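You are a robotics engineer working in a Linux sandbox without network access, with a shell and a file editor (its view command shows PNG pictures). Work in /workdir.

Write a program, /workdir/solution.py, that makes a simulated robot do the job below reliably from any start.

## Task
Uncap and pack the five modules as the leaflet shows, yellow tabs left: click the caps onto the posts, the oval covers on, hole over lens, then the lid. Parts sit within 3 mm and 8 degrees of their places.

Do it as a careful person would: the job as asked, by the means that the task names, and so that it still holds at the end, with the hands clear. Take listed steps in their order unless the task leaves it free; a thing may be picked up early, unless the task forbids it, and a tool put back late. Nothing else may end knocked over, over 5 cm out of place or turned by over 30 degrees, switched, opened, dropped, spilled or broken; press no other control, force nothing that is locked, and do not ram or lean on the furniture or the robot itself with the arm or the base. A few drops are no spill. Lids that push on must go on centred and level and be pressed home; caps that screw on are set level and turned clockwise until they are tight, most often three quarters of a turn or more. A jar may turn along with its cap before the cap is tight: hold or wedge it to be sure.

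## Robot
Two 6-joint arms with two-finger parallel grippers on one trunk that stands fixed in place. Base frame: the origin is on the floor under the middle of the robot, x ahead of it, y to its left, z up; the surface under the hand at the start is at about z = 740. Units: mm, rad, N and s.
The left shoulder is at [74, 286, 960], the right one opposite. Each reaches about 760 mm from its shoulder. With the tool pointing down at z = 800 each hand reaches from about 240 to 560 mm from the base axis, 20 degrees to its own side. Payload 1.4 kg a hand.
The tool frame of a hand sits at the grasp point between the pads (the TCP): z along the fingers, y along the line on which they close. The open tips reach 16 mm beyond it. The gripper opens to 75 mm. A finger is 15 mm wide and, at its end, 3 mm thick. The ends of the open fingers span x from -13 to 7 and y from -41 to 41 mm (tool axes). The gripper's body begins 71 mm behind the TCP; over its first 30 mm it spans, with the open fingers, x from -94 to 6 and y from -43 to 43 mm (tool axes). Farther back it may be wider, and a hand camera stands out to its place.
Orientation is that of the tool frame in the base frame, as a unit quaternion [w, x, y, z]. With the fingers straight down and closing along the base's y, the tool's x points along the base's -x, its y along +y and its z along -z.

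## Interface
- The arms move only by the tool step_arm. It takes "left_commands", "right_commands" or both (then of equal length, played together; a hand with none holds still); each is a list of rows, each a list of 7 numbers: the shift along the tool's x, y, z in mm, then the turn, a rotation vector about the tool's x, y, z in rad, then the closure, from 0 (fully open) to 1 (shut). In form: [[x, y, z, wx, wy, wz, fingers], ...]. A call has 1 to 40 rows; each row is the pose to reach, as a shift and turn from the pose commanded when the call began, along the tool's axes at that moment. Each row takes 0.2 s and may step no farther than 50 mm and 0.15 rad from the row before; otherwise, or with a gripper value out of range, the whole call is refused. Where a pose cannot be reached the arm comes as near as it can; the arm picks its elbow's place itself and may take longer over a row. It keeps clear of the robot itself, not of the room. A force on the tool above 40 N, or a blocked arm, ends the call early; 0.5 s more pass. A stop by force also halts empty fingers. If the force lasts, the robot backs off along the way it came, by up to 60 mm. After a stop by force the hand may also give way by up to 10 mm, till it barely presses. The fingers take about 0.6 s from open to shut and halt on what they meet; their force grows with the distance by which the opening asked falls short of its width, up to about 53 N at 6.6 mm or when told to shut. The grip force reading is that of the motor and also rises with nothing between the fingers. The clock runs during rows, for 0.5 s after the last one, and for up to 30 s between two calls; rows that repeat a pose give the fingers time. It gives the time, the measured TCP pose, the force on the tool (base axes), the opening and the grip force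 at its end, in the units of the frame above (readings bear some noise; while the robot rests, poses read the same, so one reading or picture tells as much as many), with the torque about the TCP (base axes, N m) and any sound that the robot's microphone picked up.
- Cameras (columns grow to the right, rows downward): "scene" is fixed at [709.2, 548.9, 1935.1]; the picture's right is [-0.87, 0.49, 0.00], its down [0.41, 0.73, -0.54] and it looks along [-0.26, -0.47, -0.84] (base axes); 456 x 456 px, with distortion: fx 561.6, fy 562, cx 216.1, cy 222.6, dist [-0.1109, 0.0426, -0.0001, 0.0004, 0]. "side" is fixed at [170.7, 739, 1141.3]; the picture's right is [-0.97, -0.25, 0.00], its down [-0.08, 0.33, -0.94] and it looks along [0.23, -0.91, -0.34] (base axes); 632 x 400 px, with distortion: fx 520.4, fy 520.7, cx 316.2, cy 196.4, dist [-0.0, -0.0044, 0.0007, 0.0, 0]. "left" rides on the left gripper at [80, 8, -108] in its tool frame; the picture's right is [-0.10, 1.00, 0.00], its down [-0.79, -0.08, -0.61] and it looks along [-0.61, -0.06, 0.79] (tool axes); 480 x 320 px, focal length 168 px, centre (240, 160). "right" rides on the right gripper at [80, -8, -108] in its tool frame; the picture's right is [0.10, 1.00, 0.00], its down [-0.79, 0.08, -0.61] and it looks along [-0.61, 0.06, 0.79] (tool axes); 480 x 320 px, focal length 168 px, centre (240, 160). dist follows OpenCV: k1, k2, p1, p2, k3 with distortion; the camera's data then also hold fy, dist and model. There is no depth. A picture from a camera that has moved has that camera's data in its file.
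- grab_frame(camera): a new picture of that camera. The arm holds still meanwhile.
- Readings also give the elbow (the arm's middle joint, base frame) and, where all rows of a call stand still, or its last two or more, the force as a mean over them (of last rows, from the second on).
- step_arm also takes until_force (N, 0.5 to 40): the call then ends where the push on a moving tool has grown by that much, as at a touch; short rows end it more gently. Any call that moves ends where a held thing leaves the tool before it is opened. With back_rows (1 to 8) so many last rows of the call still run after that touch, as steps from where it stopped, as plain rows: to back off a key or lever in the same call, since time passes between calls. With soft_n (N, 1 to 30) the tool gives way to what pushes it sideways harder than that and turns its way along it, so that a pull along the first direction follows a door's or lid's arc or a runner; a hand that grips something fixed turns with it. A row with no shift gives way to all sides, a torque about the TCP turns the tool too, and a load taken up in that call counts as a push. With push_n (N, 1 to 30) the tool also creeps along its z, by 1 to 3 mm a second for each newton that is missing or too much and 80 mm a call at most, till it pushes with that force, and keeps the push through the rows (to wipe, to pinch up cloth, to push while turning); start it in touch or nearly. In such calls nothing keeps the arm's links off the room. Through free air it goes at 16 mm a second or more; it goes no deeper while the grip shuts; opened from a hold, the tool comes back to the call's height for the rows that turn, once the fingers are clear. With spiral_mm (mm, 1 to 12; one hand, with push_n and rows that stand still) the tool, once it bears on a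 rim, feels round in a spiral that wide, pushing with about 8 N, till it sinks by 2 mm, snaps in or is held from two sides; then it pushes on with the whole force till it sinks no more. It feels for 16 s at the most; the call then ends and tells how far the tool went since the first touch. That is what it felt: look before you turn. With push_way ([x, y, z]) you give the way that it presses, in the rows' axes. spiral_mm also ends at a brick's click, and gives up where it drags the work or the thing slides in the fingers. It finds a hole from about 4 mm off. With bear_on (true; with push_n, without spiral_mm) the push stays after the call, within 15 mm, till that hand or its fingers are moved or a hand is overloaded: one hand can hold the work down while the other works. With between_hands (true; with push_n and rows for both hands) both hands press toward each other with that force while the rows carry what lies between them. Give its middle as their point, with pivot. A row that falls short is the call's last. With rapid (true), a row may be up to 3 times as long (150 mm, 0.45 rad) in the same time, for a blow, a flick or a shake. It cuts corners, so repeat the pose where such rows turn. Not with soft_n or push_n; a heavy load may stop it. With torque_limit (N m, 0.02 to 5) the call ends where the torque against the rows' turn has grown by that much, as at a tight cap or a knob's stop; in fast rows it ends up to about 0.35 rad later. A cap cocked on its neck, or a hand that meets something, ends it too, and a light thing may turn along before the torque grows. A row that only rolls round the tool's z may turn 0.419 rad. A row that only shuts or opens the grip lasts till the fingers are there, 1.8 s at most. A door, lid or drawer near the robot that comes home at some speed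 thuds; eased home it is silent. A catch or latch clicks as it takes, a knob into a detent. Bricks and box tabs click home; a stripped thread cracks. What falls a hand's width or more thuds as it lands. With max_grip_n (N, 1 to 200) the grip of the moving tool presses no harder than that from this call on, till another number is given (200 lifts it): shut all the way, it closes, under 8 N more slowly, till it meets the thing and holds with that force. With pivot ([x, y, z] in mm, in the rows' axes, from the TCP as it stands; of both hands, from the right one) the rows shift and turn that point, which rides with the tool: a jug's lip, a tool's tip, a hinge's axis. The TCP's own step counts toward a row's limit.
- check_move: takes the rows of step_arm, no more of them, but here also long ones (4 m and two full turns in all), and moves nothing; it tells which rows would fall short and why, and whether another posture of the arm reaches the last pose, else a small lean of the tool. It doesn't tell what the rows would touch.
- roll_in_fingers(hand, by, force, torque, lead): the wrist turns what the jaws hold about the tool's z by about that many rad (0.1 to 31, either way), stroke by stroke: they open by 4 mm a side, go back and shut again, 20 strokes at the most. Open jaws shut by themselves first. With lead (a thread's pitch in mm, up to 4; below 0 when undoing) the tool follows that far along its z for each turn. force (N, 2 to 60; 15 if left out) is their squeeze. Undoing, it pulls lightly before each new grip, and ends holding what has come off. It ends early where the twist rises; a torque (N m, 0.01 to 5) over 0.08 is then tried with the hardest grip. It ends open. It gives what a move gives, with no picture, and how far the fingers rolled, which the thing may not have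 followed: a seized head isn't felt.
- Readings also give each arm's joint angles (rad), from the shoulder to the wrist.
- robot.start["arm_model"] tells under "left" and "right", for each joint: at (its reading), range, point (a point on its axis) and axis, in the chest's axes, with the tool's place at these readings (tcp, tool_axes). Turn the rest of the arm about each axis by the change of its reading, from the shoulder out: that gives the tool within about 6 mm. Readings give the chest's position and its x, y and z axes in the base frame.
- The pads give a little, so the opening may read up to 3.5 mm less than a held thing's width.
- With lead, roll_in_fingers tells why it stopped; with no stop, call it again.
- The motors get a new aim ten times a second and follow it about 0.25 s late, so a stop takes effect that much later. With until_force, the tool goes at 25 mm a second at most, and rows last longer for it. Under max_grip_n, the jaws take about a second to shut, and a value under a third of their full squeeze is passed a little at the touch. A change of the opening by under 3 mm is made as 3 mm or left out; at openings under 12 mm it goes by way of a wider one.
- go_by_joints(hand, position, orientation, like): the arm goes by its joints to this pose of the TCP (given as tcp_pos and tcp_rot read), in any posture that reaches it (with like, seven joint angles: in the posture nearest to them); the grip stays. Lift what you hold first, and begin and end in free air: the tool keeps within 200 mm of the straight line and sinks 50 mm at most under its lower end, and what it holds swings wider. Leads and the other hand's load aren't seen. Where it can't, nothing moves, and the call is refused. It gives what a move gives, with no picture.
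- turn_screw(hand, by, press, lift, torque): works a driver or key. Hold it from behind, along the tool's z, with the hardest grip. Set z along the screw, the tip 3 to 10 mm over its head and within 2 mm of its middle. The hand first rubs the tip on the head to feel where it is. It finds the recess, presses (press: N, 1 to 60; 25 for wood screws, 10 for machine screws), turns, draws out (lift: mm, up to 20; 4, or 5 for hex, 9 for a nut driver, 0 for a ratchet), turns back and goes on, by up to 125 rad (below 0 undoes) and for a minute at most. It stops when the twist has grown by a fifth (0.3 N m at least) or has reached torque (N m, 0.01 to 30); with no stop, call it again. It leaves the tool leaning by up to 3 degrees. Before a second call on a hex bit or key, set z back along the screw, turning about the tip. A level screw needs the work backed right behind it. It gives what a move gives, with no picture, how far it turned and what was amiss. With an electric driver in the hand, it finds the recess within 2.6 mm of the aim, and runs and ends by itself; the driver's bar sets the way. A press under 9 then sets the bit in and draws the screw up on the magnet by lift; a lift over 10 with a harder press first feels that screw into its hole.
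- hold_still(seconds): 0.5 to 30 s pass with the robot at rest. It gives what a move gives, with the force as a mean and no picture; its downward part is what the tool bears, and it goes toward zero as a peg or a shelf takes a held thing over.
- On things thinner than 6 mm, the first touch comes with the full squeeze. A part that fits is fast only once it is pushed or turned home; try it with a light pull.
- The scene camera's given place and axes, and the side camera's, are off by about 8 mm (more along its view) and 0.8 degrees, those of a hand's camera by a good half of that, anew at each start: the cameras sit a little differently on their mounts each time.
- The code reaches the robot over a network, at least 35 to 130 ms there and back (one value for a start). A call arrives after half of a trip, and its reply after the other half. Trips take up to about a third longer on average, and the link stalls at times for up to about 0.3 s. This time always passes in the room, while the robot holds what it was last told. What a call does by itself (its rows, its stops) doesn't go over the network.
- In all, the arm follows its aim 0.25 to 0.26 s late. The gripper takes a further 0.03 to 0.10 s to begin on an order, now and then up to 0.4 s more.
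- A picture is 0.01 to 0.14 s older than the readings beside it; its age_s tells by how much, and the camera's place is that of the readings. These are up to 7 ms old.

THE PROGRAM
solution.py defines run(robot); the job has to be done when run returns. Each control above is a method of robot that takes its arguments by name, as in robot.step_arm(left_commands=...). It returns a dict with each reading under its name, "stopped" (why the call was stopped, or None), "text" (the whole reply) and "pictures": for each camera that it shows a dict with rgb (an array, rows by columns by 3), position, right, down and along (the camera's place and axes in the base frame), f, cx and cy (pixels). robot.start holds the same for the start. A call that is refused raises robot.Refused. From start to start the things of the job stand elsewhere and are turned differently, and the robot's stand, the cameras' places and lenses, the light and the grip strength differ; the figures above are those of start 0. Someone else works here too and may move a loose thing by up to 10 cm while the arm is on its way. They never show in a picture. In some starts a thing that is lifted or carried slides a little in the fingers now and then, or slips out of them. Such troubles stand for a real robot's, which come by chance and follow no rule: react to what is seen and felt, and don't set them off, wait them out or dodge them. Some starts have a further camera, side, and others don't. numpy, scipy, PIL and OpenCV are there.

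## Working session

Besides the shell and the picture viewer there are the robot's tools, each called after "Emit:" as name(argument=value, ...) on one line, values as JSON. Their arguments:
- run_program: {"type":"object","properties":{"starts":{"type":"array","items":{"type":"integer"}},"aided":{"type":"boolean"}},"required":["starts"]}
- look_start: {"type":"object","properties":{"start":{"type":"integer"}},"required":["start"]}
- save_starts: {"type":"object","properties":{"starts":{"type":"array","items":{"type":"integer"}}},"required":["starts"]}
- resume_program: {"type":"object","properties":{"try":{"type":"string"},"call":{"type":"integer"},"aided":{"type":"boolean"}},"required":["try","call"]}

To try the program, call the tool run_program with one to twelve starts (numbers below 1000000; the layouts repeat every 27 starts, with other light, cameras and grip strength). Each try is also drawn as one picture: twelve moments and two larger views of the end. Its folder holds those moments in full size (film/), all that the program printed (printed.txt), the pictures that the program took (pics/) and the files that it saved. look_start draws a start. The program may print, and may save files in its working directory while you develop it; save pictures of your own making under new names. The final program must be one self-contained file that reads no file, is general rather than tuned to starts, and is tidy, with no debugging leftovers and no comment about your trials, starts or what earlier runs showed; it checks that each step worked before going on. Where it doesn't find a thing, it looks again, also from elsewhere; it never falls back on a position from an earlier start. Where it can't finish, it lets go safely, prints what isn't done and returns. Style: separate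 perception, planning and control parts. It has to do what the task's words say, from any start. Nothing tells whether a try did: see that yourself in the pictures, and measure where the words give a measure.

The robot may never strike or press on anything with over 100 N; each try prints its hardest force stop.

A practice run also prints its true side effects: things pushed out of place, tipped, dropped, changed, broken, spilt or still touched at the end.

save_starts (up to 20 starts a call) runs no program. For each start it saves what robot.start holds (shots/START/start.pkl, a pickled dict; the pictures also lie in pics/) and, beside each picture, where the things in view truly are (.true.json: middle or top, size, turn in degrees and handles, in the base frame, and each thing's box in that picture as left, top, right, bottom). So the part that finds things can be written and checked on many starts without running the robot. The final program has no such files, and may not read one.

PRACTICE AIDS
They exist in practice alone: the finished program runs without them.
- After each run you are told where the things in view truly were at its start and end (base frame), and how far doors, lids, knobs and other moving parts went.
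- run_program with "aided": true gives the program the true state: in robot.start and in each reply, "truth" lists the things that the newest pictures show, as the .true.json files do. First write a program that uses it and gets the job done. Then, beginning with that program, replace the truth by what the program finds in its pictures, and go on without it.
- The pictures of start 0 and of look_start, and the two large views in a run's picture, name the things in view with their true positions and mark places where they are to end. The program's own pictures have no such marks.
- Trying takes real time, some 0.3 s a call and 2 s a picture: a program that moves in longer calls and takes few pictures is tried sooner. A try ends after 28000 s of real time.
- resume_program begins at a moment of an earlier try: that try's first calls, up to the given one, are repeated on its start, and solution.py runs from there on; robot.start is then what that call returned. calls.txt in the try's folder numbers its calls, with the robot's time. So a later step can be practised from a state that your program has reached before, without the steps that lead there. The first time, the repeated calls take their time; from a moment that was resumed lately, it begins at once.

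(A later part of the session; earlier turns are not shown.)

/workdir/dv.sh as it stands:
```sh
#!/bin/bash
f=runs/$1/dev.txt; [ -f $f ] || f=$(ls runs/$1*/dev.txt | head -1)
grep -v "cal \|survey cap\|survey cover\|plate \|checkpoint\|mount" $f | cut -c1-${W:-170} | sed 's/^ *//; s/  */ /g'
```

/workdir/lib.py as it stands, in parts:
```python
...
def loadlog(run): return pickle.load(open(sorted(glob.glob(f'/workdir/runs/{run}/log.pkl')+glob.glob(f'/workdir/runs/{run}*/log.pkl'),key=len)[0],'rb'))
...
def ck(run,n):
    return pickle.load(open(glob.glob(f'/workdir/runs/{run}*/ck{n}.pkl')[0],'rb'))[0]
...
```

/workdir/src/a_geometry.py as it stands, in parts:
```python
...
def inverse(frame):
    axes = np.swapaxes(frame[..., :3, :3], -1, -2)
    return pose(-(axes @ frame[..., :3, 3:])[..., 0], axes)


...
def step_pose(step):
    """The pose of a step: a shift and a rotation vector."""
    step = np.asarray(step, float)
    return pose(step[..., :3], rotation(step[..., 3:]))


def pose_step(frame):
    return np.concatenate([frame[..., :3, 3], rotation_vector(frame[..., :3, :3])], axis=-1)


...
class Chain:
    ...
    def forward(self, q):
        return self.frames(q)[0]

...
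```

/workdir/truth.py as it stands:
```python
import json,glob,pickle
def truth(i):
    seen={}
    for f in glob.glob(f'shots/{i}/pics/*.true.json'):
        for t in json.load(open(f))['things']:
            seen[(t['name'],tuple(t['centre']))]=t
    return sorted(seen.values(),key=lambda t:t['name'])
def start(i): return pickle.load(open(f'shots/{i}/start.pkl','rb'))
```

```bash
cd /workdir; cat src/f_arm.py; W=200 ./dv.sh 043_start8 | grep -n -B8 -m3 "TROUBLE" | cut -c1-220
```

```text
# ======================================================================================
# Control: the arms, their calibration and their friction
# ======================================================================================

class Calibration:
    """A Kalman filter for the plate's pose and for what parts an arm's readings from the truth."""

    OFFSET, SAG, PLAY, FLANGE, DRIFT, BASE = (slice(6 * k, 6 * k + 6) for k in range(6))
    MEAN = 1e-3 * np.array([[0, 0, 0, 0, 0, 0], [0, 7, 3, 25, 45, 0], [3.2, 1.6, 0.4, 1.4, 1.7, 1.4],
                            [0, 0, 500, 0, -2, -1], [0, 0, 0, 0, 0, 0], [0, 0, 0, 0, -14, 0]]).ravel()
    SPREAD = 1e-3 * np.array([[12, 20, 20, 70, 60, 60], [0.1, 4, 3, 8, 14, 0.1], [0.6, 0.5, 0.3, 0.3, 0.4, 0.3],
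                              [500, 400, 600, 3, 3, 3], [0.8, 0.8, 1.0, 1.7, 1.7, 1.2], [4e3, 4e3, 3e3, 2, 3, 0.1]]).ravel()
    OUTLIER = 14.0

    def __init__(self):
        self.start_over(np.eye(4))

    def part(self, side):
        first = 3 + len(self.MEAN) * (side == "right")
        return slice(first, first + len(self.MEAN))

    def plate(self, state=None):
        state = self.state if state is None else state
        zero = np.zeros(state.shape[:-1])
        return pose(np.stack([state[..., 0], state[..., 1], zero + TABLE_Z], -1),
                    rotation(np.stack([zero, zero, state[..., 2]], -1)))

    def start_over(self, plate):
        self.state = np.r_[plate[:2, 3], yaw_of(plate), self.MEAN, self.MEAN]
        self.covariance = np.diag(np.r_[30, 30, 0.03, self.SPREAD, self.SPREAD] ** 2)

    def fix_plate(self):
        """Take the plate's pose as exact from now on."""
        self.covariance = self.covariance - self.covariance[:, :3] @ np.linalg.solve(self.covariance[:3, :3], self.covariance[:3])
        self.covariance[:3], self.covariance[:, :3] = 0.0, 0.0

    def forget_drift(self, side, distance):
        """What was learnt of one spot fades as the hand leaves it."""
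        keep = np.exp(-distance / 120.0)
        index = np.arange(len(self.state))[self.part(side)][self.DRIFT]
        self.state[index] *= keep
        self.covariance[index] *= keep
        self.covariance[:, index] *= keep
        self.covariance[index, index] += (1 - keep ** 2) * self.SPREAD[self.DRIFT] ** 2

    def update(self, predict, seen, information):
        """Take in a relative pose that was seen; predict gives that pose for an array of states."""
        noise = np.linalg.inv(information + np.diag([1e-4] * 3 + [1.0] * 3))
        noise += np.diag([0.08, 0.08, 0.08, 4e-4, 4e-4, 4e-4]) ** 2
        steps = np.sqrt(np.abs(np.diag(self.covariance))) * 1e-2 + 1e-7
        state = self.state
        for _ in range(3):
            errors = pose_step(inverse(seen) @ predict(np.vstack([state, state + np.diag(steps)])))
            jacobian = ((errors[1:] - errors[0]) / steps[:, None]).T
            surprise = errors[0] + jacobian @ (self.state - state)
            doubt = np.linalg.inv(jacobian @ self.covariance @ jacobian.T + noise)
            gain = self.covariance @ jacobian.T @ doubt
            state = self.state - gain @ surprise
        distance = np.sqrt(surprise @ doubt @ surprise)
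        if distance < self.OUTLIER:
            self.state = state
            self.covariance = self.covariance - gain @ jacobian @ self.covariance
            self.covariance = (self.covariance + self.covariance.T) / 2
        return distance


class Link:
    """The calls to the robot, with the newest readings."""

    def __init__(self, robot):
        self.robot, self.reading, self.arms = robot, robot.start, []
        self.clicks = 0

    def call(self, name, **arguments):
        try:
            reply = getattr(self.robot, name)(**arguments)
        except self.robot.Refused as refusal:
            raise Trouble(f"the robot refused {name}: {refusal}") from None
        self.clicks += any(sound in str(reply.get("heard")) for sound in ("snap", "click", "pop"))
        if "left_tcp_pos" in reply:
            self.reading = reply
            for arm in self.arms:
                arm.read(reply)
        return reply

    def picture(self, camera):
        return self.call("grab_frame", camera=camera)["pictures"][camera]


class Arm:
    """One arm, moved by true poses of its tool: it makes up for friction, play and offsets."""

    OPEN = 75.0
    MIDDLE = np.array([0.0, 0.45, 1.6, 1.09, np.pi / 2, 0.0])
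    STIFFNESS = np.array([80e3, 80e3, 80e3, 10e3, 10e3, 10e3])      # N mm per rad
    LAG = {1: np.array([7, 23, 13, 22, 17, 10]) * 1e-3, -1: np.array([7, 28, 18, 22, 17, 14]) * 1e-3}   # by sense of turning
    SCATTER = np.array([1.5, 2, 2, 5, 4, 4]) * 1e-3                 # by how much a joint misses its mark

    def __init__(self, link, side, calibration):
        self.link, self.side, self.calibration = link, side, calibration
        self.chain = Chain(link.reading, side)
        self.q, self.slack = self.chain.home.copy(), np.zeros(6)
        self.lag = dict(self.LAG)
        self.closure, self.mount = 0.0, None
        self.load, self.load_pose = None, None
        self.read(link.reading)
        self.aim_q = self.q.copy()
        link.arms.append(self)

    # ---- where the arm is

    def read(self, reply):
        w, x, y, z = reply[self.side + "_tcp_rot"]
        self.read_pose = pose(reply[self.side + "_tcp_pos"], Rotation.from_quat([x, y, z, w]).as_matrix())
        q = np.array(reply[self.side + "_joint angles"])[Chain.JOINTS]
        tool, jacobian = self.chain.jacobian(q)
        shift = jacobian[:3]
        q = q + shift.T @ np.linalg.solve(shift @ shift.T + 4e4 * np.eye(3), self.read_pose[:3, 3] - tool[:3, 3])
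        self.take_up_slack(q)
        self.width = reply[self.side + "_gripper_width"]
        self.force = np.array(reply[self.side + "_force"])

    def take_up_slack(self, q):
        play = np.maximum(self.parameters()[Calibration.PLAY], 2e-4)
        self.slack = np.clip(self.slack + (q - self.q) / play, -1, 1)
        self.q = q

    def parameters(self, state=None):
        return (self.calibration.state if state is None else state)[..., self.calibration.part(self.side)]

    def joint_error(self, q, slack, parameters):
        tool, points, axes = self.chain.frames(q)
        lever = apply(tool, np.array([[-44.0, 0.0, -130.0]])) - points
        load = -np.cross(axes, lever)[..., 2] / 300
        return (parameters[..., Calibration.OFFSET] + parameters[..., Calibration.DRIFT]
                + parameters[..., Calibration.SAG] * load - parameters[..., Calibration.PLAY] * slack)

    def tool_at(self, q, slack, state=None):
        parameters = self.parameters(state)
        tool = self.chain.forward(q + self.joint_error(q, slack, parameters))
        return self.footing(parameters) @ tool @ step_pose(parameters[..., Calibration.FLANGE])

    def footing(self, parameters):
        """How the arm's foot has to stand, given that the TCP reads nearly true in the middle posture."""
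        true = self.chain.forward(self.MIDDLE + self.joint_error(self.MIDDLE, 0.0, parameters))
        return pose(self.chain.forward(self.MIDDLE)[:3, 3]) @ step_pose(parameters[..., Calibration.BASE]) @ pose(-true[..., :3, 3])

    @property
    def tool(self):
        return self.tool_at(self.q, self.slack)

    @property
    def from_below(self):
        return self.load is not None and self.load_pose[2, 2] > 0 and self.load.kind is MODULE

    def joints_for(self, goal):
        """The readings at which the tool truly is at the goal, without play, and the miss."""
        parameters = self.parameters()
        goal = inverse(self.footing(parameters)) @ goal @ inverse(step_pose(parameters[Calibration.FLANGE]))
        q, miss = self.chain.solve(goal)
        return q - self.joint_error(q, 0.0, parameters), miss

    def rough_joints(self, goals):
        parameters = self.parameters()
        q, short = self.chain.posture(inverse(self.footing(parameters)) @ goals)
        return q - parameters[Calibration.OFFSET], short

    def station(self, first_joint, radius, height):
        """A tool pose with the fingers down, straight ahead of the first joint at this angle."""
        bearing = -self.chain.mirror * first_joint
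        return pose([*(self.chain.base[:2] + radius * np.array([np.cos(bearing), np.sin(bearing)])), height], tool_axes(bearing))

    def force_lead(self, force, point):
        """How far the joints' commands have to be ahead to push with this force at this point."""
        tool, points, axes = self.chain.frames(self.q)
        return np.cross(axes, apply(tool @ inverse(self.tool), point) - points) @ force / self.STIFFNESS

    def hulls(self):
        """Convex bodies that hold the whole arm."""
        hand = gripper_hulls(self.width) + [box_corners((-90, -45, -215), (5, 45, -100)), box_corners((0, -22, -134), (104, 22, -102))]
        joints, cube = self.chain.frames(self.q)[1], box_corners((-45,) * 3, (45,) * 3)
        return [apply(self.tool, hull) for hull in hand] + [np.vstack([a + cube, b + cube]) for a, b in zip(joints[:4], joints[1:5])]

    def look(self):
        shot = Shot(self.link.picture(self.side), self.tool @ self.mount)
        return shot.masked([apply(self.tool, hull) for hull in gripper_hulls(self.width)])

    def learn_from_plate(self, shot, fit):
        def predict(states):
            return inverse(self.tool_at(self.q, self.slack, states) @ self.mount) @ self.calibration.plate(states)

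        distance = self.calibration.update(predict, inverse(shot.camera) @ fit.pose, fit.information)
        shot.camera = self.tool @ self.mount
        return distance

    # ---- moving

    def rows(self, aims):
        steps = pose_step(inverse(self.chain.forward(self.aim_q)) @ self.chain.forward(aims))
        return [[*map(float, step), float(self.closure)] for step in steps]

    def send(self, aims, **options):
        """Command these joint angles, a row each."""
        aims = np.clip(np.atleast_2d(aims), self.chain.low + 0.002, self.chain.high - 0.002)
        before = self.tool
        for first in range(0, len(aims), 16):
            part = aims[first:first + 16] if len(aims) - first > 22 else aims[first:]
            reply = self.link.call("step_arm", **{self.side + "_commands": self.rows(part)}, **options)
            self.aim_q = part[-1]
            if "out of reach" in reply["text"]:
                reply = {**reply, "stopped": reply["stopped"] or "out of reach"}
            if reply["stopped"]:
                self.regain_command()
            if reply["stopped"] or len(part) != 16:
                break
        self.calibration.forget_drift(self.side, np.linalg.norm((self.tool - before)[:3] @ [100, 0, 0, 1]))
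        return reply

    def regain_command(self):
        """After a stop it is unknown what the joints are told: give them a whole pose, here or near by."""
        self.aim_q = self.q.copy()
        for shift in ([0, 0, 0], [10, 0, 10], [25, 0, 25], [50, 0, 50]):
            frame = shifted(self.chain.forward(self.q), shift)
            x, y, z, w = Rotation.from_matrix(frame[:3, :3]).as_quat()
            with contextlib.suppress(Trouble):
                self.link.call("go_by_joints", hand=self.side, position=frame[:3, 3].tolist(), orientation=[w, x, y, z])
                self.aim_q = self.chain.solve(frame)[0]
                break

    def lead(self, direction):
        """How far the command has to be ahead of each joint to move it."""
        return np.where(direction > 0, self.lag[1], -self.lag[-1]) * np.abs(direction)

    def follow(self, path, rest=2, **options):
        """Move through postures given without play, leading each joint by its friction."""
        play = self.parameters()[Calibration.PLAY]
        here, ahead, slack, aims = self.q - play * self.slack, self.aim_q - self.q, self.slack, []
        for q in path:
            moving = np.abs(q - here) > 0.0012
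            direction = np.sign(q - here) * moving
            here, slack = np.where(moving, q, here), np.where(moving, direction, slack)
            ahead = np.where(moving, self.lead(direction), np.clip(ahead, -0.7 * self.lag[-1], 0.7 * self.lag[1]))
            aims.append(here + play * slack + ahead)
        reply = self.send(self.spaced(aims + aims[-1:] * rest), **options)
        self.slack = np.where(np.abs(path - path[-1]).max(0) > 0.02, slack, self.slack)
        return reply

    def spaced(self, aims):
        """The same way with rows added where a step would be too long."""
        result, last = [], self.aim_q
        for aim in aims:
            step = pose_step(inverse(self.chain.forward(last)) @ self.chain.forward(aim))
            count = int(max(np.linalg.norm(step[:3]) / 44, np.linalg.norm(step[3:]) / 0.135, np.abs(aim - last).max() / 0.135)) + 1
            result += [last + (aim - last) * (k + 1) / count for k in range(count)]
            last = aim
        return np.array(result)

    def move(self, goal, speed=150.0, rest=2, **options):
        """Take the tool along a straight line, easing in at the end."""
        step = pose_step(inverse(self.tool) @ goal)
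        seconds = max(np.linalg.norm(step[:3]) / speed, np.linalg.norm(step[3:]) / 0.5)
        count = int(np.ceil(1.3 * seconds / 0.2))
        share = 1 - (1 - np.arange(1, count + 1) / count) ** 1.4
        frames = between(self.tool, goal, share)
        return self.follow(self.joints_for(frames)[0], rest, **options)

    def swing(self, q, rest=2):
        """Go to a posture along a straight line in joint space."""
        count = int(np.abs(q - self.q).max() / 0.1) + 1
        return self.follow(self.q + (q - self.q) * (np.arange(1, count + 1) / count)[:, None], rest)

    def settle(self, goal, tolerance=0.7, tries=8, weight=(1, 1, 0.7, 20, 20, 15)):
        """Nudge the joints until the tool is at the goal; true if it was there already."""
        subsets, weight = grid(*[[0, 1]] * 6), np.array(weight)
        for attempt in range(tries):
            tool = self.tool
            error = weight * np.r_[goal[:3, 3] - tool[:3, 3], rotation_vector(goal[:3, :3] @ tool[:3, :3].T)]
            if np.linalg.norm(error) < tolerance * (1.25 if attempt == 0 else 1):
                return attempt == 0
            columns = (weight[:, None] * self.chain.jacobian(self.q)[1]) * subsets[:, None, :]
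            rows = np.swapaxes(columns, 1, 2)
            changes = np.linalg.solve(rows @ columns + 25.0 * np.eye(6), (rows @ error)[..., None])
            left = ((columns @ changes)[..., 0] - error) ** 2
            jitter = (columns * self.SCATTER * 0.6) ** 2
            cost = left.sum(1) + jitter.sum((1, 2))
            change = changes[1 + cost[1:].argmin(), :, 0]
            self.nudge(change)
        return False

    def nudge(self, change, learn=True):
        direction = np.sign(change)
        play = self.parameters()[Calibration.PLAY]
        before, ahead = self.q, self.aim_q - self.q
        travel = change + play * (direction - self.slack) * (direction != 0)
        needed = np.abs(self.lead(direction))
        lead = np.where(direction != 0, direction * np.clip(direction * ahead, needed, 1.4 * needed),
                        np.clip(ahead, -0.7 * self.lag[-1], 0.7 * self.lag[1]))
        self.send(self.spaced([before + travel + lead] * 2))
        moved = learn & ((self.q - before) * direction > 0.001)
        for sense in (1, -1):
            felt = np.clip(sense * (self.aim_q - self.q), 0.5 * self.LAG[sense], 1.5 * self.LAG[sense])
            self.lag[sense] = self.lag[sense] + 0.3 * (moved & (direction == sense)) * (felt - self.lag[sense])

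    def sweep(self, point):
        """How a point that rides with the tool moves with each of the first three joints."""
        _, points, axes = self.chain.frames(self.q)
        return np.cross(axes, apply(self.chain.forward(self.q), point) - points)[:3].T

    def downward(self, point):
        """The way that this point of the tool goes for each millimetre that the second joint lowers it."""
        way = self.sweep(point)[:, 1]
        return way / -way[2]

    def aim_dip(self, point, mouth, gap, leeway, tries=6):
        """Nudge the arm until a dip takes this point of the tool through the mouth; true if it was so already."""
        for attempt in range(tries):
            sweep, down = self.sweep(point), self.downward(point)
            away = mouth[:3, 3] - apply(self.tool, point)
            miss = np.linalg.norm((away + away[2] * down) @ mouth[:3, :2] / leeway)
            if miss < (1.4 if attempt == 0 else 1) and abs(away[2] + gap) < 2.2:
                return attempt == 0
            change = np.linalg.solve(sweep, away - gap * down)
            worth = np.abs(change) * np.linalg.norm(sweep, axis=0) > [0.6 * min(leeway), 1.8, 0.6 * min(leeway)]
            self.nudge(np.r_[change * worth, 0, 0, 0])
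        return False

    def dip(self, point, height):
        """Lower a point of the tool to this height by the second joint alone: the others' friction cannot lead it astray."""
        self.nudge(np.eye(6)[1] * (height - apply(self.tool, point)[2]) / self.sweep(point)[2, 1], learn=False)

    def set_width(self, width, **options):
        self.closure = float(np.clip(1 - width / self.OPEN, 0, 1))
        return self.send([self.aim_q] * 2, **options)
399-624 held cap [570.4 -8.6 763.2] yaw -164 err [0.4 1.3 0.6] yaw -0.0 
400-DOWN cap [ 0.8 -1.2 1.5 -0.4 0.1 0.5] 1.6 0
401-# 625 step_arm None ['stops so far: 3']
402-# 626 step_arm None ['stops so far: 3']
403-# 627 step_arm None ['stops so far: 3']
404-# 628 step_arm None ['stops so far: 3']
405-# 629 step_arm None ['stops so far: 3']
406-# 630 step_arm None ['stops so far: 3']
407:TROUBLE the right hand did not get through: None
--
588-# 793 step_arm None ['stops so far: 3']
589-closed 16.8 expected 17.1
590-# 794 step_arm None ['stops so far: 3']
591-in hand 1 [-0.21 -0.02 -0.32] [-0.55 -0.14 0.15] askew -0.3
592-795 held cover [ 545.5 -217.5 764.5] yaw -3 err [-0.5 -1.4 0.6] yaw 0.3 front 2.85
593-deliver cover 0 cost 0.4 True
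594-# 796 step_arm None ['stops so far: 3']
595-# 797 step_arm None ['stops so far: 3']
596:TROUBLE the right hand did not get through: None
--
621-settled [-0.62 2.23 -0.38]
622-# 822 step_arm None ['stops so far: 3']
623-closed 16.8 expected 17.1
624-# 823 step_arm None ['stops so far: 3']
625-in hand 1 [-0.69 -0.08 -0.81] [-1.17 0.21 -0.25] askew 0.6
626-824 held cover [ 593.2 -300.9 763.6] yaw -88 err [-1.7 -0.9 0.8] yaw -0.2 front 2.50
627-deliver cover 0 cost 0.8 True
628-# 825 step_arm None ['stops so far: 3']
629:TROUBLE the right hand did not get through: None
```

```bash
cd /workdir; cat > dv.sh <<'E'
#!/bin/bash
f=runs/$1/dev.txt; [ -f $f ] || f=$(ls runs/$1*/dev.txt | head -1)
grep -v "cal \|survey cap\|survey cover\|plate \|checkpoint\|mount\|None \['stops so far: [0-9]*'\]" $f | cut -c1-${W:-170} | sed 's/^ *//; s/  */ /g'
E
W=260 ./dv.sh 043_start8 | grep -n "stop\|TROUBLE" | cut -c1-260 | head -40; cat lib.py | head -60
```

```text
225:# 487 step_arm stopped in row 4 (left hand): the arm was blocked (hand on something outside); the commanded pose is now the measured one ['stops so far: 1', 'stopped in row 4 (left hand): the arm was blocked (hand on something outside); the commanded pose 
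230:# 496 step_arm None ['heard: snap', 'stops so far: 1']
250:# 534 step_arm None ['heard: pop', 'stops so far: 1']
278:# 605 step_arm stopped in row 4 (left hand): the arm was blocked; the commanded pose is now the measured one ['stops so far: 2', 'stopped in row 4 (left hand): the arm was blocked; the commanded pose is now the measured one']
293:# 621 step_arm stopped in row 4 (left hand): the arm was blocked; the commanded pose is now the measured one ['stops so far: 3', 'stopped in row 4 (left hand): the arm was blocked; the commanded pose is now the measured one']
298:TROUBLE the right hand did not get through: None
373:TROUBLE the right hand did not get through: None
384:TROUBLE the right hand did not get through: None
411:TROUBLE the cover has shifted in the fingers
414:TROUBLE the right hand did not get through: None
416:TROUBLE the right hand did not get through: None
453:# 957 step_arm None ['heard: snap', 'stops so far: 3']
554:# 1129 step_arm None ['heard: snap', 'stops so far: 3']
687:# 1384 step_arm None ['heard: snap', 'stops so far: 3']
696:TROUBLE the right hand did not get through: None
698:TROUBLE the right hand did not get through: None
705:TROUBLE the fingers did not close on the cover
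707:TROUBLE the right hand did not get through: None
714:TROUBLE the fingers did not close on the cover
716:TROUBLE the right hand did not get through: None
import glob,pickle
for _f in sorted(glob.glob('/workdir/src/[a-y]_*.py')): exec(compile(open(_f).read(),_f,'exec'))
np.set_printoptions(precision=2,suppress=True,linewidth=170)
from truth import *; from mont import mont
def loadlog(run): return pickle.load(open(sorted(glob.glob(f'/workdir/runs/{run}/log.pkl')+glob.glob(f'/workdir/runs/{run}*/log.pkl'),key=len)[0],'rb'))
def logshot(e):
    (side,pic),=e['reply']['pictures'].items()
    if side not in e['arms']: return Shot(pic)
    a=e['arms'][side]; return Shot(pic,a['tool']@a['mount']).masked([apply(a['tool'],h) for h in gripper_hulls(a['width'])])
def crop(shot,centre,half=40,s=5,shapes=(),gamma=1.0):
    c=np.round(centre).astype(int); hx,hy=(half,half) if np.isscalar(half) else half
    im=cv2.getRectSubPix(shot.rgb,(2*hx+1,2*hy+1),(float(c[0]),float(c[1])))
    im=cv2.resize(255*(im/255)**gamma,None,fx=s,fy=s,interpolation=cv2.INTER_CUBIC).clip(0,255).astype(np.uint8)[...,::-1].copy()
    for k,(shape,T) in enumerate(shapes):
        P,t,_,_=shape.edges(apply(inverse(T),shot.eye)); uv=shot.edge_pixels(T,P,t)[0]
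        for u in uv[shot.sees(uv)]: cv2.circle(im,tuple((((u-c+[hx,hy]+.5)*s-.5)*16).clip(-1e5,1e5).astype(int)),16,[(0,255,0),(255,0,255),(255,255,0)][k%3],-1,cv2.LINE_AA,4)
    return im
def shape_ba(make,p,ps,views,iters=4,reach=(3,2,1.5,1.5),faint=5,verbose=True):
    """views: list of [shot,pose,spread,expected]"""
    p=np.array(p,float); p0=p.copy(); ps=np.array(ps,float)
    for it in range(iters):
        sh0=make(p); shs=[make(p+1e-3*np.eye(len(p))[k]) for k in range(len(p))]
        H=np.diag(1/ps**2); g=(p-p0)/ps**2; allr=[]; shares=[]
        for v in views:
            shot,T,sp,ex=v[:4]; f=fit_shape(shot,sh0,T,sp,ex,reaches=(reach[min(it,len(reach)-1)],1.5),faintest=faint); v[1]=T=f.pose; shares.append(f.share)
            eye=apply(inverse(T),shot.eye); P,t,ch,po=sh0.edges(eye); uv,n,_=shot.edge_pixels(T,P,t); seen=shot.sees(uv)
            off=np.zeros(len(uv)); h=np.zeros(len(uv))
            for k in np.unique(ch[seen]):
                m=seen&(ch==k); off[m],h[m]=find_edges(shot.channels[k],uv[m],n[m],reach[min(it,len(reach)-1)],po[m])
            w=(h>faint)*np.minimum(1,h/(3*faint))/(1+(off/.8)**2)**2/.4**2
            Js=[]
            for s in shs:
                Q=s.edges(eye)[0]; d=((shot.project(apply(T,Q))-uv)*n).sum(1)/1e-3 if len(Q)==len(P) else np.zeros(len(P)); Js.append(np.where(abs(d)<20,d,0))
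            Js=np.array(Js).T
            Jp=np.array([((shot.project(apply(T@step_pose(1e-4*e),P))-uv)*n).sum(1)/1e-4 for e in np.eye(6)]).T
            A=Jp.T@(Jp*w[:,None])+np.diag(1/np.square(sp)); B=Js.T@(Jp*w[:,None]); gp=Jp.T@(w*-off)+pose_step(inverse(ex)@T)/np.square(sp)
            H=H+Js.T@(Js*w[:,None])-B@np.linalg.solve(A,B.T); g=g+Js.T@(w*-off)-B@np.linalg.solve(A,gp); allr.append(off[h>faint])
        p=p-np.linalg.solve(H,g)
        if verbose and it in(0,iters-1): print(it,p,'mad %.2f share %.2f'%(1.48*np.median(abs(np.concatenate(allr))),np.mean(shares)))
    if verbose: print('  sd',np.sqrt(np.diag(np.linalg.inv(H))))
    return p
def show_views(views,shape,n=24,half=30,s=4,cols=6,gamma=.6,out='v/a.png',step=1):
    mont([crop(v[0],v[0].project(apply(v[1],shape.corners.mean(0))),half,s,[(shape,v[1])],gamma) for v in views[::step][:n]],cols,out)
def last_pics(run,n=6,cols=2,s=1.5,skip=0,box=None,gamma=1.,out='v/a.png'):
    P=[e for e in loadlog(run) if e['name']=='grab_frame']; P=P[len(P)-n-skip:len(P)-skip]; ims=[]
    for e in P:
        (k,p),=e['reply']['pictures'].items(); im=p['rgb'][...,::-1]
        if box and k in('left','right'): im=im[box[1]:box[3],box[0]:box[2]]; f=s
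        else: f=s*((box[2]-box[0]) if box else 480)/im.shape[1]
        ims.append(cv2.resize((255*(im/255.)**gamma).astype(np.uint8),None,fx=f,fy=f,interpolation=cv2.INTER_CUBIC))
    mont(ims,cols,out,['%d %s'%(e['n'],e['args']['camera']) for e in P])
def hand_shots(run,skip=16):
    return [(e,logshot(e)) for e in [e for e in loadlog(run) if e['name']=='grab_frame' and e['args']['camera'] in('left','right')][skip:]]
def tpose(t): return flat_pose(*t['centre'][:2],t['foot_top_z'][0],t['yaw']*DEG)
def vis(sh,shape,T):
    P=shape.edges(apply(inverse(T),sh.eye))[0]; W=apply(T,P); return (sh.sees(sh.project(W))&(apply(inverse(sh.camera),W)[:,2]>30)).mean()
import sys as _s, types as _t
_m=_t.ModuleType('sol'); _s.modules['sol']=_m
def _kind(name): return next(v for v in globals().values() if isinstance(v, Kind) and v.name == name)
for _k,_v in list(globals().items()):
```

```bash
cd /workdir; sed -n 60,120p lib.py; cat > q2.py <<'E'
import sys
from lib import *
L=loadlog(sys.argv[1]); side=sys.argv[2]
for n in range(int(sys.argv[3]),int(sys.argv[4])+1):
    e=next(e for e in L if e['n']==n); a=e['arms'][side]
    rows=e['args'].get(side+'_commands')
    print(n,e['name'],len(rows) if rows else '-', 'tool',a['tool'][:3,3].round(0),'q',a['q'].round(3),'aim-q(before upd)',((a['aim']-a['q'])*1e3).round(0),e['reply'].get(side+'_force'), e['reply']['stopped'])
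E
python q2.py 043_start8 right 626 636; python q2.py 043_start8 left 600 606;  python q2.py 043_start8 left 619 622
```

```text
for _k,_v in list(globals().items()):
    if isinstance(_v,type) or _k=='_kind': setattr(_m,_k,_v)
def loadfits(run):
    Lg={e['n']:e for e in loadlog(run)}; F=pickle.load(open(sorted(glob.glob(f'/workdir/runs/{run}/fits.pkl')+glob.glob(f'/workdir/runs/{run}*/fits.pkl'),key=len)[0],'rb'))
    class D(dict):
        def shot(s):
            e=Lg[s['n']]; (k,p),=e['reply']['pictures'].items(); sh=Shot(p,s['camera']); sh.hidden=np.unpackbits(s['hidden'])[:sh.hidden.size].reshape(sh.hidden.shape); return sh
        def truth(s): return Lg[s['n']]['reply'].get('truth',[])
    return [D(f) for f in F if f['n'] in Lg and Lg[f['n']]['name']=='grab_frame']
def show_fits(F,half=30,s=5,cols=6,gamma=.6,start=False):
    ims=[]
    for f in F:
        sh=f.shot(); ims.append(crop(sh,sh.project(apply(f['pose'],f['shape'].corners.mean(0))),half,s,[(f['shape'],f['pose'])]+([(f['shape'],f['start'])] if start else []),gamma))
    mont(ims,cols,'v/a.png',['%d %.2f %d'%(f['n'],f['share'],f['matched']) for f in F])
def ck(run,n):
    return pickle.load(open(glob.glob(f'/workdir/runs/{run}*/ck{n}.pkl')[0],'rb'))[0]
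def dbg(*a): print(*a)
def show(*a): pass
def checkpoint(*a,**k): pass
626 step_arm - tool [ 327. -445.  899.] q [-0.51  0.31  1.78  1.03  1.56 -0.05] aim-q(before upd) [ -4. -34.  -8.  36.  29.  25.] [-0.2, 1.0, 0.1] None
627 step_arm - tool [ 327. -445.  899.] q [-0.51  0.31  1.78  1.03  1.56 -0.05] aim-q(before upd) [ -4. -34.  -8.  36.  29.  25.] [-0.6, 0.8, -0.2] None
628 step_arm - tool [ 327. -445.  899.] q [-0.51  0.31  1.78  1.03  1.56 -0.05] aim-q(before upd) [ -4. -34.  -8.  36.  29.  25.] [-0.4, 0.1, -0.3] None
629 step_arm 16 tool [ 567. -150.  840.] q [0.3  0.88 1.13 0.71 1.63 0.14] aim-q(before upd) [-813. -596.  635.  359.  -44. -160.] [-7.8, -2.4, -0.4] None
630 step_arm 10 tool [562.   4. 811.] q [0.57 1.06 0.93 0.6  1.67 0.21] aim-q(before upd) [-272. -143.  144.  129.   12.  -47.] [-2.1, -2.5, 0.0] None
631 step_arm 22 tool [ 327. -443.  890.] q [-0.51  0.34  1.79  1.02  1.55 -0.06] aim-q(before upd) [1058.  781. -902. -397.  162.  283.] [3.6, -0.7, 0.4] None
632 step_arm - tool [ 327. -442.  890.] q [-0.5   0.34  1.79  1.02  1.55 -0.06] aim-q(before upd) [ -5. -56.   3.  49.  13.  12.] [3.6, -1.2, -0.8] None
633 grab_frame - tool [ 327. -442.  890.] q [-0.5   0.34  1.79  1.02  1.55 -0.06] aim-q(before upd) [ -5. -56.   3.  49.  13.  12.] None None
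634 step_arm - tool [ 327. -442.  890.] q [-0.5   0.34  1.79  1.02  1.55 -0.06] aim-q(before upd) [ -5. -56.   2.  49.  13.  13.] [2.7, -0.9, -0.5] None
635 grab_frame - tool [ 327. -442.  890.] q [-0.5   0.34  1.79  1.02  1.55 -0.06] aim-q(before upd) [ -5. -56.   2.  49.  13.  13.] None None
636 step_arm - tool [ 327. -442.  890.] q [-0.5   0.34  1.79  1.02  1.55 -0.06] aim-q(before upd) [ -4. -56.   1.  49.  15.  13.] [3.9, -1.1, -0.2] None
600 step_arm 2 tool [568.  -7. 788.] q [ 0.54  1.14  0.88  0.57  1.47 -0.23] aim-q(before upd) [ -6.  23. -15. -14.   9.   9.] [-4.5, 2.9, 2.4] None
601 grab_frame - tool [568.  -7. 788.] q [ 0.54  1.14  0.88  0.57  1.47 -0.23] aim-q(before upd) [ -4.  36.  -7. -14.   8.   9.] None None
602 step_arm 9 tool [571.  -9. 789.] q [ 0.54  1.11  0.94  0.5   1.46 -0.23] aim-q(before upd) [ -3.  63. -67.  56.  11.   7.] [5.5, -3.4, 0.9] None
603 step_arm 4 tool [570.  -9. 787.] q [ 0.54  1.11  0.94  0.5   1.46 -0.23] aim-q(before upd) [ -5. -21.  20. -25.  -9.   7.] [3.9, -1.9, 7.7] None
604 step_arm 4 tool [568.  -8. 783.] q [ 0.54  1.11  0.95  0.5   1.46 -0.23] aim-q(before upd) [-5. 44. 50. 73. -3.  9.] [3.2, -3.1, 14.2] None
605 step_arm 4 tool [570.  -9. 786.] q [ 0.54  1.11  0.95  0.49  1.46 -0.23] aim-q(before upd) [ -5.  94.  76. 145.   2.  10.] [1.0, 0.2, 2.2] stopped in row 4 (left hand): the arm was blocked; the commanded pose is now the measured one
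606 go_by_joints - tool [571. -10. 787.] q [ 0.54  1.11  0.95  0.48  1.46 -0.23] aim-q(before upd) [-1.  2.  0.  2.  0.  2.] [1.9, -1.4, 1.4] None
619 step_arm 8 tool [567.  -6. 786.] q [ 0.54  1.04  1.11  0.35  1.45 -0.23] aim-q(before upd) [-11.  79. -99.  82. -25. -28.] [4.6, -2.7, 2.2] None
620 step_arm 4 tool [563.  -5. 779.] q [ 0.54  1.04  1.14  0.34  1.46 -0.23] aim-q(before upd) [  4. -25.  -5. -22.   8.   7.] [4.3, -2.2, 1.8] None
621 step_arm 4 tool [565.  -5. 779.] q [ 0.54  1.04  1.14  0.33  1.47 -0.23] aim-q(before upd) [ 5. 42. 35. 87. 13. 11.] [0.0, 0.5, 3.0] stopped in row 4 (left hand): the arm was blocked; the commanded pose is now the measured one
622 go_by_joints - tool [565.  -5. 779.] q [ 0.54  1.04  1.14  0.33  1.47 -0.23] aim-q(before upd) [ 1.  1. -0.  2. -0.  0.] [0.1, 0.0, 1.9] None
```

```bash
cd /workdir; W=200 ./dv.sh 043_start8 | sed -n '262,302p;366,386p;690,718p' | cut -c1-170; grep -n "def posture" -A45 src/a_geometry.py
```

```text
settled [ 0.59 0.43 -0.62]
closed 23.3 expected 24.8
in hand 1 [-1.28 -0.01 -1.16] [-0.19 -0.38 0. ] askew 0.0
593 held cap [413.4 -42.1 764.2] yaw 160 err [2.4 1.8 3.6] yaw -0.0 
deliver cap 0 cost 0.5 True
in hand 1 [0.03 0. 0.07] [-0.29 -0.28 -0. ] askew 0.0
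595 held cap [568. -9.5 782.8] yaw -165 err [0.1 2.4 1.2] yaw 0.0 
in hand 1 [ 0.01 -0.04 0.03] [-0.28 -0.21 0. ] askew 0.0
597 held cap [572.3 -11.2 777.6] yaw -165 err [0.3 1.7 1. ] yaw 0.0 
in hand 1 [ 0.01 -0.05 0.03] [-0.24 -0.17 0. ] askew 0.0
599 held cap [571.8 -10.9 774.3] yaw -165 err [-0.2 2.1 0.7] yaw -0.0 
in hand 1 [-0.02 0.01 -0.02] [ 0.16 -0.01 0. ] askew 0.0
601 held cap [571.9 -10.9 771.2] yaw -165 err [-0. 2. 0.6] yaw 0.0 
DIP cap [0. 0.] calls 7 [-0.1 1.4 0.2 -0.7 -0.5 -0.1] 0.4 
push 9 [ 3.9 -1.9 7.7] [569.92 -9.11 786.53] 23.3
push 15 [ 3.2 -3.1 14.2] [568.15 -8.04 783.35] 23.3
# 605 step_arm stopped in row 4 (left hand): the arm was blocked; the commanded pose is now the measured one ['stops so far: 2', 'stopped in row 4 (left hand): the arm wa
push 21 [ 1.9 -1.4 1.4] [571.03 -9.76 787.16] 23.3
in hand 1 [-0.07 0. -0.07] [-1.75 -1.09 0. ] askew 0.0
608 held cap [575.6 -13.4 770.7] yaw -165 err [0.7 1.5 1.1] yaw 0.0 
DOWN cap [-3.1 4.8 9. -0.7 -0.2 -0.1] 9.2 0
in hand 1 [ 0.04 -0.01 0.08] [-0.62 -0.53 -0. ] askew 0.0
610 held cap [575.4 -13. 775. ] yaw -165 err [0.6 1.8 1.4] yaw -0.0 
in hand 1 [-0.01 -0.02 -0.01] [-0.85 -0.66 -0. ] askew 0.0
613 held cap [572. -10.7 773.4] yaw -165 err [0.3 2. 0.7] yaw 0.0 
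in hand 1 [ 0.03 -0.02 0.04] [ 0.2 -0.05 0. ] askew 0.0
616 held cap [573.4 -10.3 775.8] yaw -166 err [0.5 1.7 1.2] yaw -0.0 
in hand 1 [-0.05 0.02 -0.08] [0.28 0.02 0. ] askew 0.0
618 held cap [571.6 -9.2 769. ] yaw -166 err [0.8 1.7 0.4] yaw -0.0 
DIP cap [0. 0.] calls 9 [-0.3 -0.3 -2. -1.1 -1.5 -1.1] -1.6 
push 9 [ 4.3 -2.2 1.8] [563.51 -4.5 778.64] 23.3
# 621 step_arm stopped in row 4 (left hand): the arm was blocked; the commanded pose is now the measured one ['stops so far: 3', 'stopped in row 4 (left hand): the arm wa
push 15 [0.1 0. 1.9] [565.05 -4.77 779.33] 23.3
in hand 1 [ 0.01 -0.03 0.02] [-0.28 -0.15 0. ] askew 0.0
624 held cap [570.4 -8.6 763.2] yaw -164 err [0.4 1.3 0.6] yaw -0.0 
DOWN cap [ 0.8 -1.2 1.5 -0.4 0.1 0.5] 1.6 0
TROUBLE the right hand did not get through: None
plan module left cost 0.8 final True lean 8 askew 0 open 26.0 [495.31 147.02 750.98]
633 recognise module [413.2 20.6 741.1] yaw -40 err [2.2 0.6 1.1] yaw -0.0 front 1.00
635 sight module [412.6 20.6 741.6] yaw -37 err [1.6 0.6 1.6] yaw 2.5 front 1.00
637 sight module [413.1 20.4 741.8] yaw -37 err [2.1 0.4 1.8] yaw 3.0 front 1.00
781 sight cover [ 548.5 -216.9 748.3] yaw -3 err [ 0.5 -1. 0.5] yaw -0.2 front 2.36
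783 sight cover [ 548.1 -217.3 748. ] yaw -3 err [ 0.1 -1.3 0.1] yaw 0.1 front 2.85
settled [ 0.09 2.69 -0.14]
closed 16.8 expected 17.1
in hand 1 [-0.21 -0.02 -0.32] [-0.55 -0.14 0.15] askew -0.3
795 held cover [ 545.5 -217.5 764.5] yaw -3 err [-0.5 -1.4 0.6] yaw 0.3 front 2.85
deliver cover 0 cost 0.4 True
TROUBLE the right hand did not get through: None
805 recognise cover [411.6 49.1 741.9] yaw 42 err [0.6 0.1 2. ] yaw 0.6 front 3.77
plan cover right cost 0.9 final True lean 30 askew 0 open 29.1 [495.89 12.62 762.98]
808 recognise cover [ 594.2 -303.3 749. ] yaw -89 err [-0.8 -0.3 1.2] yaw -1.7 front 1.52
810 sight cover [ 594. -303.3 748.6] yaw -88 err [-1. -0.3 0.8] yaw -1.3 front 2.06
812 sight cover [ 593.8 -303.5 748.1] yaw -88 err [-1.3 -0.5 0.3] yaw -1.0 front 2.50
settled [-0.62 2.23 -0.38]
closed 16.8 expected 17.1
in hand 1 [-0.69 -0.08 -0.81] [-1.17 0.21 -0.25] askew 0.6
824 held cover [ 593.2 -300.9 763.6] yaw -88 err [-1.7 -0.9 0.8] yaw -0.2 front 2.50
deliver cover 0 cost 0.8 True
TROUBLE the right hand did not get through: None
833 recognise cover [415.7 -12.3 742.6] yaw 22 err [ 2.7 -1.4 2.7] yaw 0.3 front 3.19
plan cover right cost 0.8 final False lean 15 askew 0 open 29.1 [435. -80. 740.]
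1386 held cover [496.7 44.9 761.2] yaw -89 err [ 3.6 -0.1 -0.6] yaw 0.7 front 8.56
DOWN cover [ 1.4 1. -1.8 1. -0.4 0.4] -1.5 1
in hand 1 [-0. 0. 0.] [-0.02 0.01 -0.01] askew -0.4
1389 held cover [495.7 46.5 764.1] yaw -90 err [ 3.6 -0.5 -0.7] yaw 0.6 front 8.56
centred [-0.2 -0. 1.2 1.3 -0.2 -0.6]
plan cover right cost 2.0 final False lean 38 askew 0 open 29.1 [415. 20. 740.]
TROUBLE the right hand did not get through: None
plan cover right cost 7.8 final False lean 52 askew 15 open 25.2 [415. 20. 740.]
TROUBLE the right hand did not get through: None
plan cover right cost 2.0 final False lean 38 askew 0 open 29.1 [415. 20. 740.]
1396 recognise cover [666.6 -92.3 738.9] yaw 97 err [-1.4 -1.3 -1. ] yaw 0.6 front 1.55
1398 sight cover [666.5 -92.6 738.1] yaw 97 err [-1.5 -1.6 -1.8] yaw 0.6 front 2.06
1400 sight cover [666.4 -92.6 737.4] yaw 96 err [-1.6 -1.6 -2.4] yaw 0.4 front 2.60
settled [-0.28 9.47 5.4 ]
closed 0.0 expected 17.4
TROUBLE the fingers did not close on the cover
plan cover right cost 7.8 final False lean 52 askew 15 open 25.2 [415. 20. 740.]
TROUBLE the right hand did not get through: None
plan cover right cost 2.2 final False lean 38 askew 0 open 29.1 [415. 20. 740.]
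1414 recognise cover [666.2 -93.4 738.4] yaw 97 err [-0.8 -1.4 -1.5] yaw 1.1 front 3.94
1416 sight cover [666.2 -93.5 737.9] yaw 97 err [-0.8 -1.5 -1.9] yaw 0.8 front 4.47
1418 sight cover [665.9 -93.8 737.9] yaw 97 err [-1.1 -1.8 -1.9] yaw 0.6 front 4.99
settled [-1.55 11.36 4.98]
closed 0.0 expected 17.3
TROUBLE the fingers did not close on the cover
plan cover right cost 7.8 final False lean 52 askew 15 open 25.2 [415. 20. 740.]
TROUBLE the right hand did not get through: None
155:    def posture(self, goal):
156-        """Joint angles for the goal in closed form, and by how much the arm is too short."""
157-        wrist = apply(goal, [self.WRIST])[..., 0, :] - self.base
158-        azimuth = np.arctan2(wrist[..., 1], wrist[..., 0])
159-        axes = rotation(-azimuth[..., None] * UP) @ goal[..., :3, :3]
160-        pitch = np.arctan2(axes[..., 0, 2], axes[..., 2, 2]) % (2 * np.pi)
161-        sway = np.arcsin(np.clip(axes[..., 1, 2], -1, 1))
162-        out = np.hypot(wrist[..., 0], wrist[..., 1]) - self.SHOULDER[0] - self.KNUCKLE * np.sin(pitch)
163-        up = wrist[..., 2] - self.SHOULDER[1] - self.KNUCKLE * np.cos(pitch)
164-        stretch = np.hypot(out, up)
165-        bend = np.arccos(np.clip((stretch ** 2 - self.UPPER ** 2 - self.FORE ** 2) / (2 * self.UPPER * self.FORE), -1, 1))
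166-        lift = np.arctan2(out, up) - np.arctan2(self.FORE * np.sin(bend), self.UPPER + self.FORE * np.cos(bend))
167-        elbow = bend + self.STRAIGHT
168-        unrolled = rotation((pitch - np.pi)[..., None] * [0, 1, 0]) @ rotation(sway[..., None] * [1, 0, 0]) @ FINGERS_DOWN
169-        rolled = np.swapaxes(unrolled, -1, -2) @ axes
170-        roll = np.arctan2(-rolled[..., 1, 0], rolled[..., 0, 0])
171-        q = np.stack([-self.mirror * azimuth, lift, elbow, pitch - lift - elbow,
172-                      np.pi / 2 + self.mirror * sway, self.mirror * roll], -1)
173-        return q, np.maximum(stretch - self.UPPER - self.FORE, 0)
174-
175-    def solve(self, goal):
176-        """Exact joint angles for the goal, and by how much the arm is too short."""
177-        q, short = self.posture(goal)
178-        scale = np.array([1, 1, 1, 200, 200, 200.0])
179-        for _ in range(2):
180-            tool, jacobian = self.jacobian(q)
181-            turn = rotation_vector(goal[..., :3, :3] @ np.swapaxes(tool[..., :3, :3], -1, -2))
182-            error = np.concatenate([goal[..., :3, 3] - tool[..., :3, 3], turn], -1) * scale
183-            weighted = np.swapaxes(jacobian * scale[:, None], -1, -2)
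184-            normal = weighted @ np.swapaxes(weighted, -1, -2) + 25.0 * np.eye(6)
185-            q = q + np.linalg.solve(normal, weighted @ error[..., None])[..., 0] * (short == 0)[..., None]
186-        return q, short
187-
188-    def margin(self, q):
189-        """How far the posture is from the joints' stops and from a straight elbow."""
190-        low = np.where(np.arange(6) == 2, self.STRAIGHT + 0.15, self.low)
191-        return np.minimum(q - low, self.high - q).min(-1)
```

```bash
cd /workdir; python q2.py 043_start8 right 486 489;python q2.py 043_start8 right 604 607; python q2.py 043_start8 right 620 623; cat > q3.py <<'E'
import sys
from lib import *
rows=[]
for run in ['043_start8','043_start0','043_start1','043_start7','042_start3','042_start6']:
    L=loadlog(run); job=ck(run,sorted(int(f.split('ck')[-1][:-4]) for f in glob.glob(f'runs/{run}/ck*.pkl'))[0])
    for i,e in enumerate(L[:-1]):
        if e['name']!='step_arm': continue
        for arm in job.arms:
            r=e['args'].get(arm.side+'_commands')
            if not r: continue
            a=e['arms'][arm.side]; cmd=arm.chain.forward(a['aim'])@step_pose(np.array(r[-1][:6])); here=arm.chain.forward(a['q'])
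            d=pose_step(inverse(here)@cmd); f=np.array(e['reply'][arm.side+'_force'])
            if np.linalg.norm(d[:3])>45 or e['reply']['stopped']: rows.append((np.linalg.norm(d[:3]),np.linalg.norm(d[3:]),run,e['n'],arm.side,len(r),f,a['tool'][:3,3].round(),str(e['reply'].get('heard')),str(e['reply']['stopped'])[:70]))
for r in sorted(rows,key=lambda r:-r[0])[:32]: print('%.0f %.2f'%r[:2],*r[2:])
E
python q3.py
```

```text
486 step_arm - tool [ 326. -445.  903.] q [-0.5   0.31  1.77  1.05  1.58 -0.03] aim-q(before upd) [ -3. -20.  -1.  14.  14.   7.] [-0.1, -1.5, -1.6] None
487 step_arm - tool [ 326. -445.  903.] q [-0.5   0.31  1.77  1.04  1.57 -0.03] aim-q(before upd) [ -4. -22.  -1.  17.  16.   9.] [0.3, -0.1, 0.6] stopped in row 4 (left hand): the arm was blocked (hand on something outside); the commanded pose is now the measured one
488 go_by_joints - tool [ 326. -445.  903.] q [-0.5   0.31  1.77  1.04  1.57 -0.03] aim-q(before upd) [ -4. -22.  -1.  17.  16.   9.] [0.5, -0.3, -0.8] None
489 step_arm - tool [ 326. -445.  903.] q [-0.5   0.31  1.77  1.04  1.57 -0.03] aim-q(before upd) [ -4. -22.  -1.  17.  16.   9.] [-0.7, 0.3, -0.6] None
604 step_arm - tool [ 327. -445.  899.] q [-0.51  0.31  1.78  1.03  1.56 -0.04] aim-q(before upd) [ -2. -33.  -8.  33.  27.  23.] [1.0, -0.4, -1.7] None
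605 step_arm - tool [ 327. -445.  899.] q [-0.51  0.31  1.78  1.03  1.56 -0.05] aim-q(before upd) [ -3. -33.  -9.  36.  30.  25.] [1.0, 0.1, -1.3] stopped in row 4 (left hand): the arm was blocked; the commanded pose is now the measured one
606 go_by_joints - tool [ 327. -445.  899.] q [-0.51  0.31  1.78  1.03  1.56 -0.05] aim-q(before upd) [ -3. -33.  -9.  36.  30.  25.] [0.4, 0.6, 0.8] None
607 step_arm - tool [ 327. -445.  899.] q [-0.51  0.31  1.78  1.03  1.56 -0.05] aim-q(before upd) [ -3. -33.  -9.  36.  30.  25.] [0.1, -0.6, -0.1] None
620 step_arm - tool [ 327. -445.  899.] q [-0.51  0.31  1.78  1.03  1.56 -0.05] aim-q(before upd) [ -3. -33.  -9.  36.  30.  25.] [0.0, -0.7, -0.5] None
621 step_arm - tool [ 327. -445.  899.] q [-0.51  0.31  1.78  1.03  1.56 -0.05] aim-q(before upd) [ -4. -33.  -9.  36.  29.  25.] [-0.6, 0.0, -0.8] stopped in row 4 (left hand): the arm was blocked; the commanded pose is now the measured one
622 go_by_joints - tool [ 327. -445.  899.] q [-0.51  0.31  1.78  1.03  1.56 -0.05] aim-q(before upd) [ -4. -33.  -8.  36.  29.  25.] [-0.7, 0.8, -0.8] None
623 step_arm - tool [ 327. -445.  899.] q [-0.51  0.31  1.78  1.03  1.56 -0.05] aim-q(before upd) [ -4. -33.  -8.  36.  29.  25.] [0.4, 0.5, 0.1] None
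174 0.46 043_start8 487 left 4 [-0.7 -0.3  3.5] [565.  39. 777.] None stopped in row 4 (left hand): the arm was blocked (hand on something o
159 0.45 043_start8 605 left 4 [1.  0.2 2.2] [570.  -9. 786.] None stopped in row 4 (left hand): the arm was blocked; the commanded pose 
125 0.32 043_start8 486 left 4 [-2.3  1.  19.7] [563.  40. 773.] None None
115 0.30 043_start7 1051 left 4 [-1.3 -0.7 26.7] [340. -68. 780.] None None
115 0.21 043_start0 608 right 4 [1.9 1.1 5.8] [468. -74. 777.] None stopped in row 4 (right hand): the force on the tool passed its limit 
111 0.30 043_start1 384 right 4 [ 3.7  1.3 29.7] [ 464. -166.  765.] None None
109 0.30 043_start8 604 left 4 [ 3.2 -3.1 14.2] [568.  -8. 783.] None None
107 0.31 043_start8 621 left 4 [0.  0.5 3. ] [565.  -5. 779.] None stopped in row 4 (left hand): the arm was blocked; the commanded pose 
99 0.25 043_start7 1050 left 4 [ 0.4 -2.6 24.1] [342. -70. 786.] None None
99 0.26 043_start1 383 right 4 [ 0.4 -0.4 26.6] [ 466. -166.  769.] None None
98 0.24 043_start8 384 left 4 [-0.7  1.2 17.3] [566.  85. 773.] snap None
96 0.17 043_start0 607 right 4 [-2.1 -0.6 28.5] [465. -77. 776.] None None
96 0.24 043_start8 257 left 4 [ 3.1  0.  18.2] [568. 127. 775.] snap None
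92 0.26 043_start1 272 right 4 [ 0.5 -0.1 27.3] [ 466. -201.  769.] None None
86 0.15 043_start0 606 right 4 [-1.1 -1.8 25.7] [467. -75. 781.] None None
84 0.20 043_start8 485 left 4 [-0.4  0.1 17. ] [564.  39. 775.] None None
84 0.21 043_start1 382 right 4 [ 3.4  0.7 23.2] [ 467. -166.  770.] None None
83 0.20 043_start1 144 left 4 [ 0.7 -1.4 17.5] [469. -27. 774.] snap None
83 0.20 042_start6 417 left 4 [ 2.4 -0.2 16. ] [418. -68. 775.] snap None
80 0.11 042_start3 1805 left 4 [-2.6  0.9 27.4] [343. -20. 789.] None None
78 0.22 043_start1 271 right 4 [ 0.1  0.9 22.9] [ 467. -201.  770.] None None
78 0.22 043_start8 1384 left 4 [ 4.4 -3.4 16.6] [490.  47. 777.] snap None
76 0.17 043_start8 496 left 4 [ 0.1 -1.1 11.9] [566.  36. 786.] snap None
75 0.18 043_start7 1049 left 4 [-1.7 -2.  17. ] [344. -72. 789.] None None
73 0.19 043_start7 387 left 4 [ 2.6 -3.5 12.7] [ 418. -114.  775.] snap None
72 0.21 043_start8 1129 left 4 [ 1.3 -0.6 14.8] [488. 115. 778.] snap None
71 0.15 042_start6 2330 left 4 [-0.1 -0.3 19.2] [347. -67. 791.] snap None
70 0.15 043_start0 619 right 4 [-0.5 -1.9 18.7] [471. -76. 787.] snap None
70 0.15 043_start7 213 left 4 [ 1.7 -1.3 16.7] [418. -26. 775.] snap None
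70 0.15 043_start8 383 left 4 [-7.3  3.1 13.5] [567.  83. 782.] None None
69 0.16 043_start1 493 right 4 [ 1.1  1.6 15.6] [470. -77. 774.] snap None
68 0.17 043_start8 256 left 4 [ 0.8  0.4 11.9] [569. 127. 778.] None None
```

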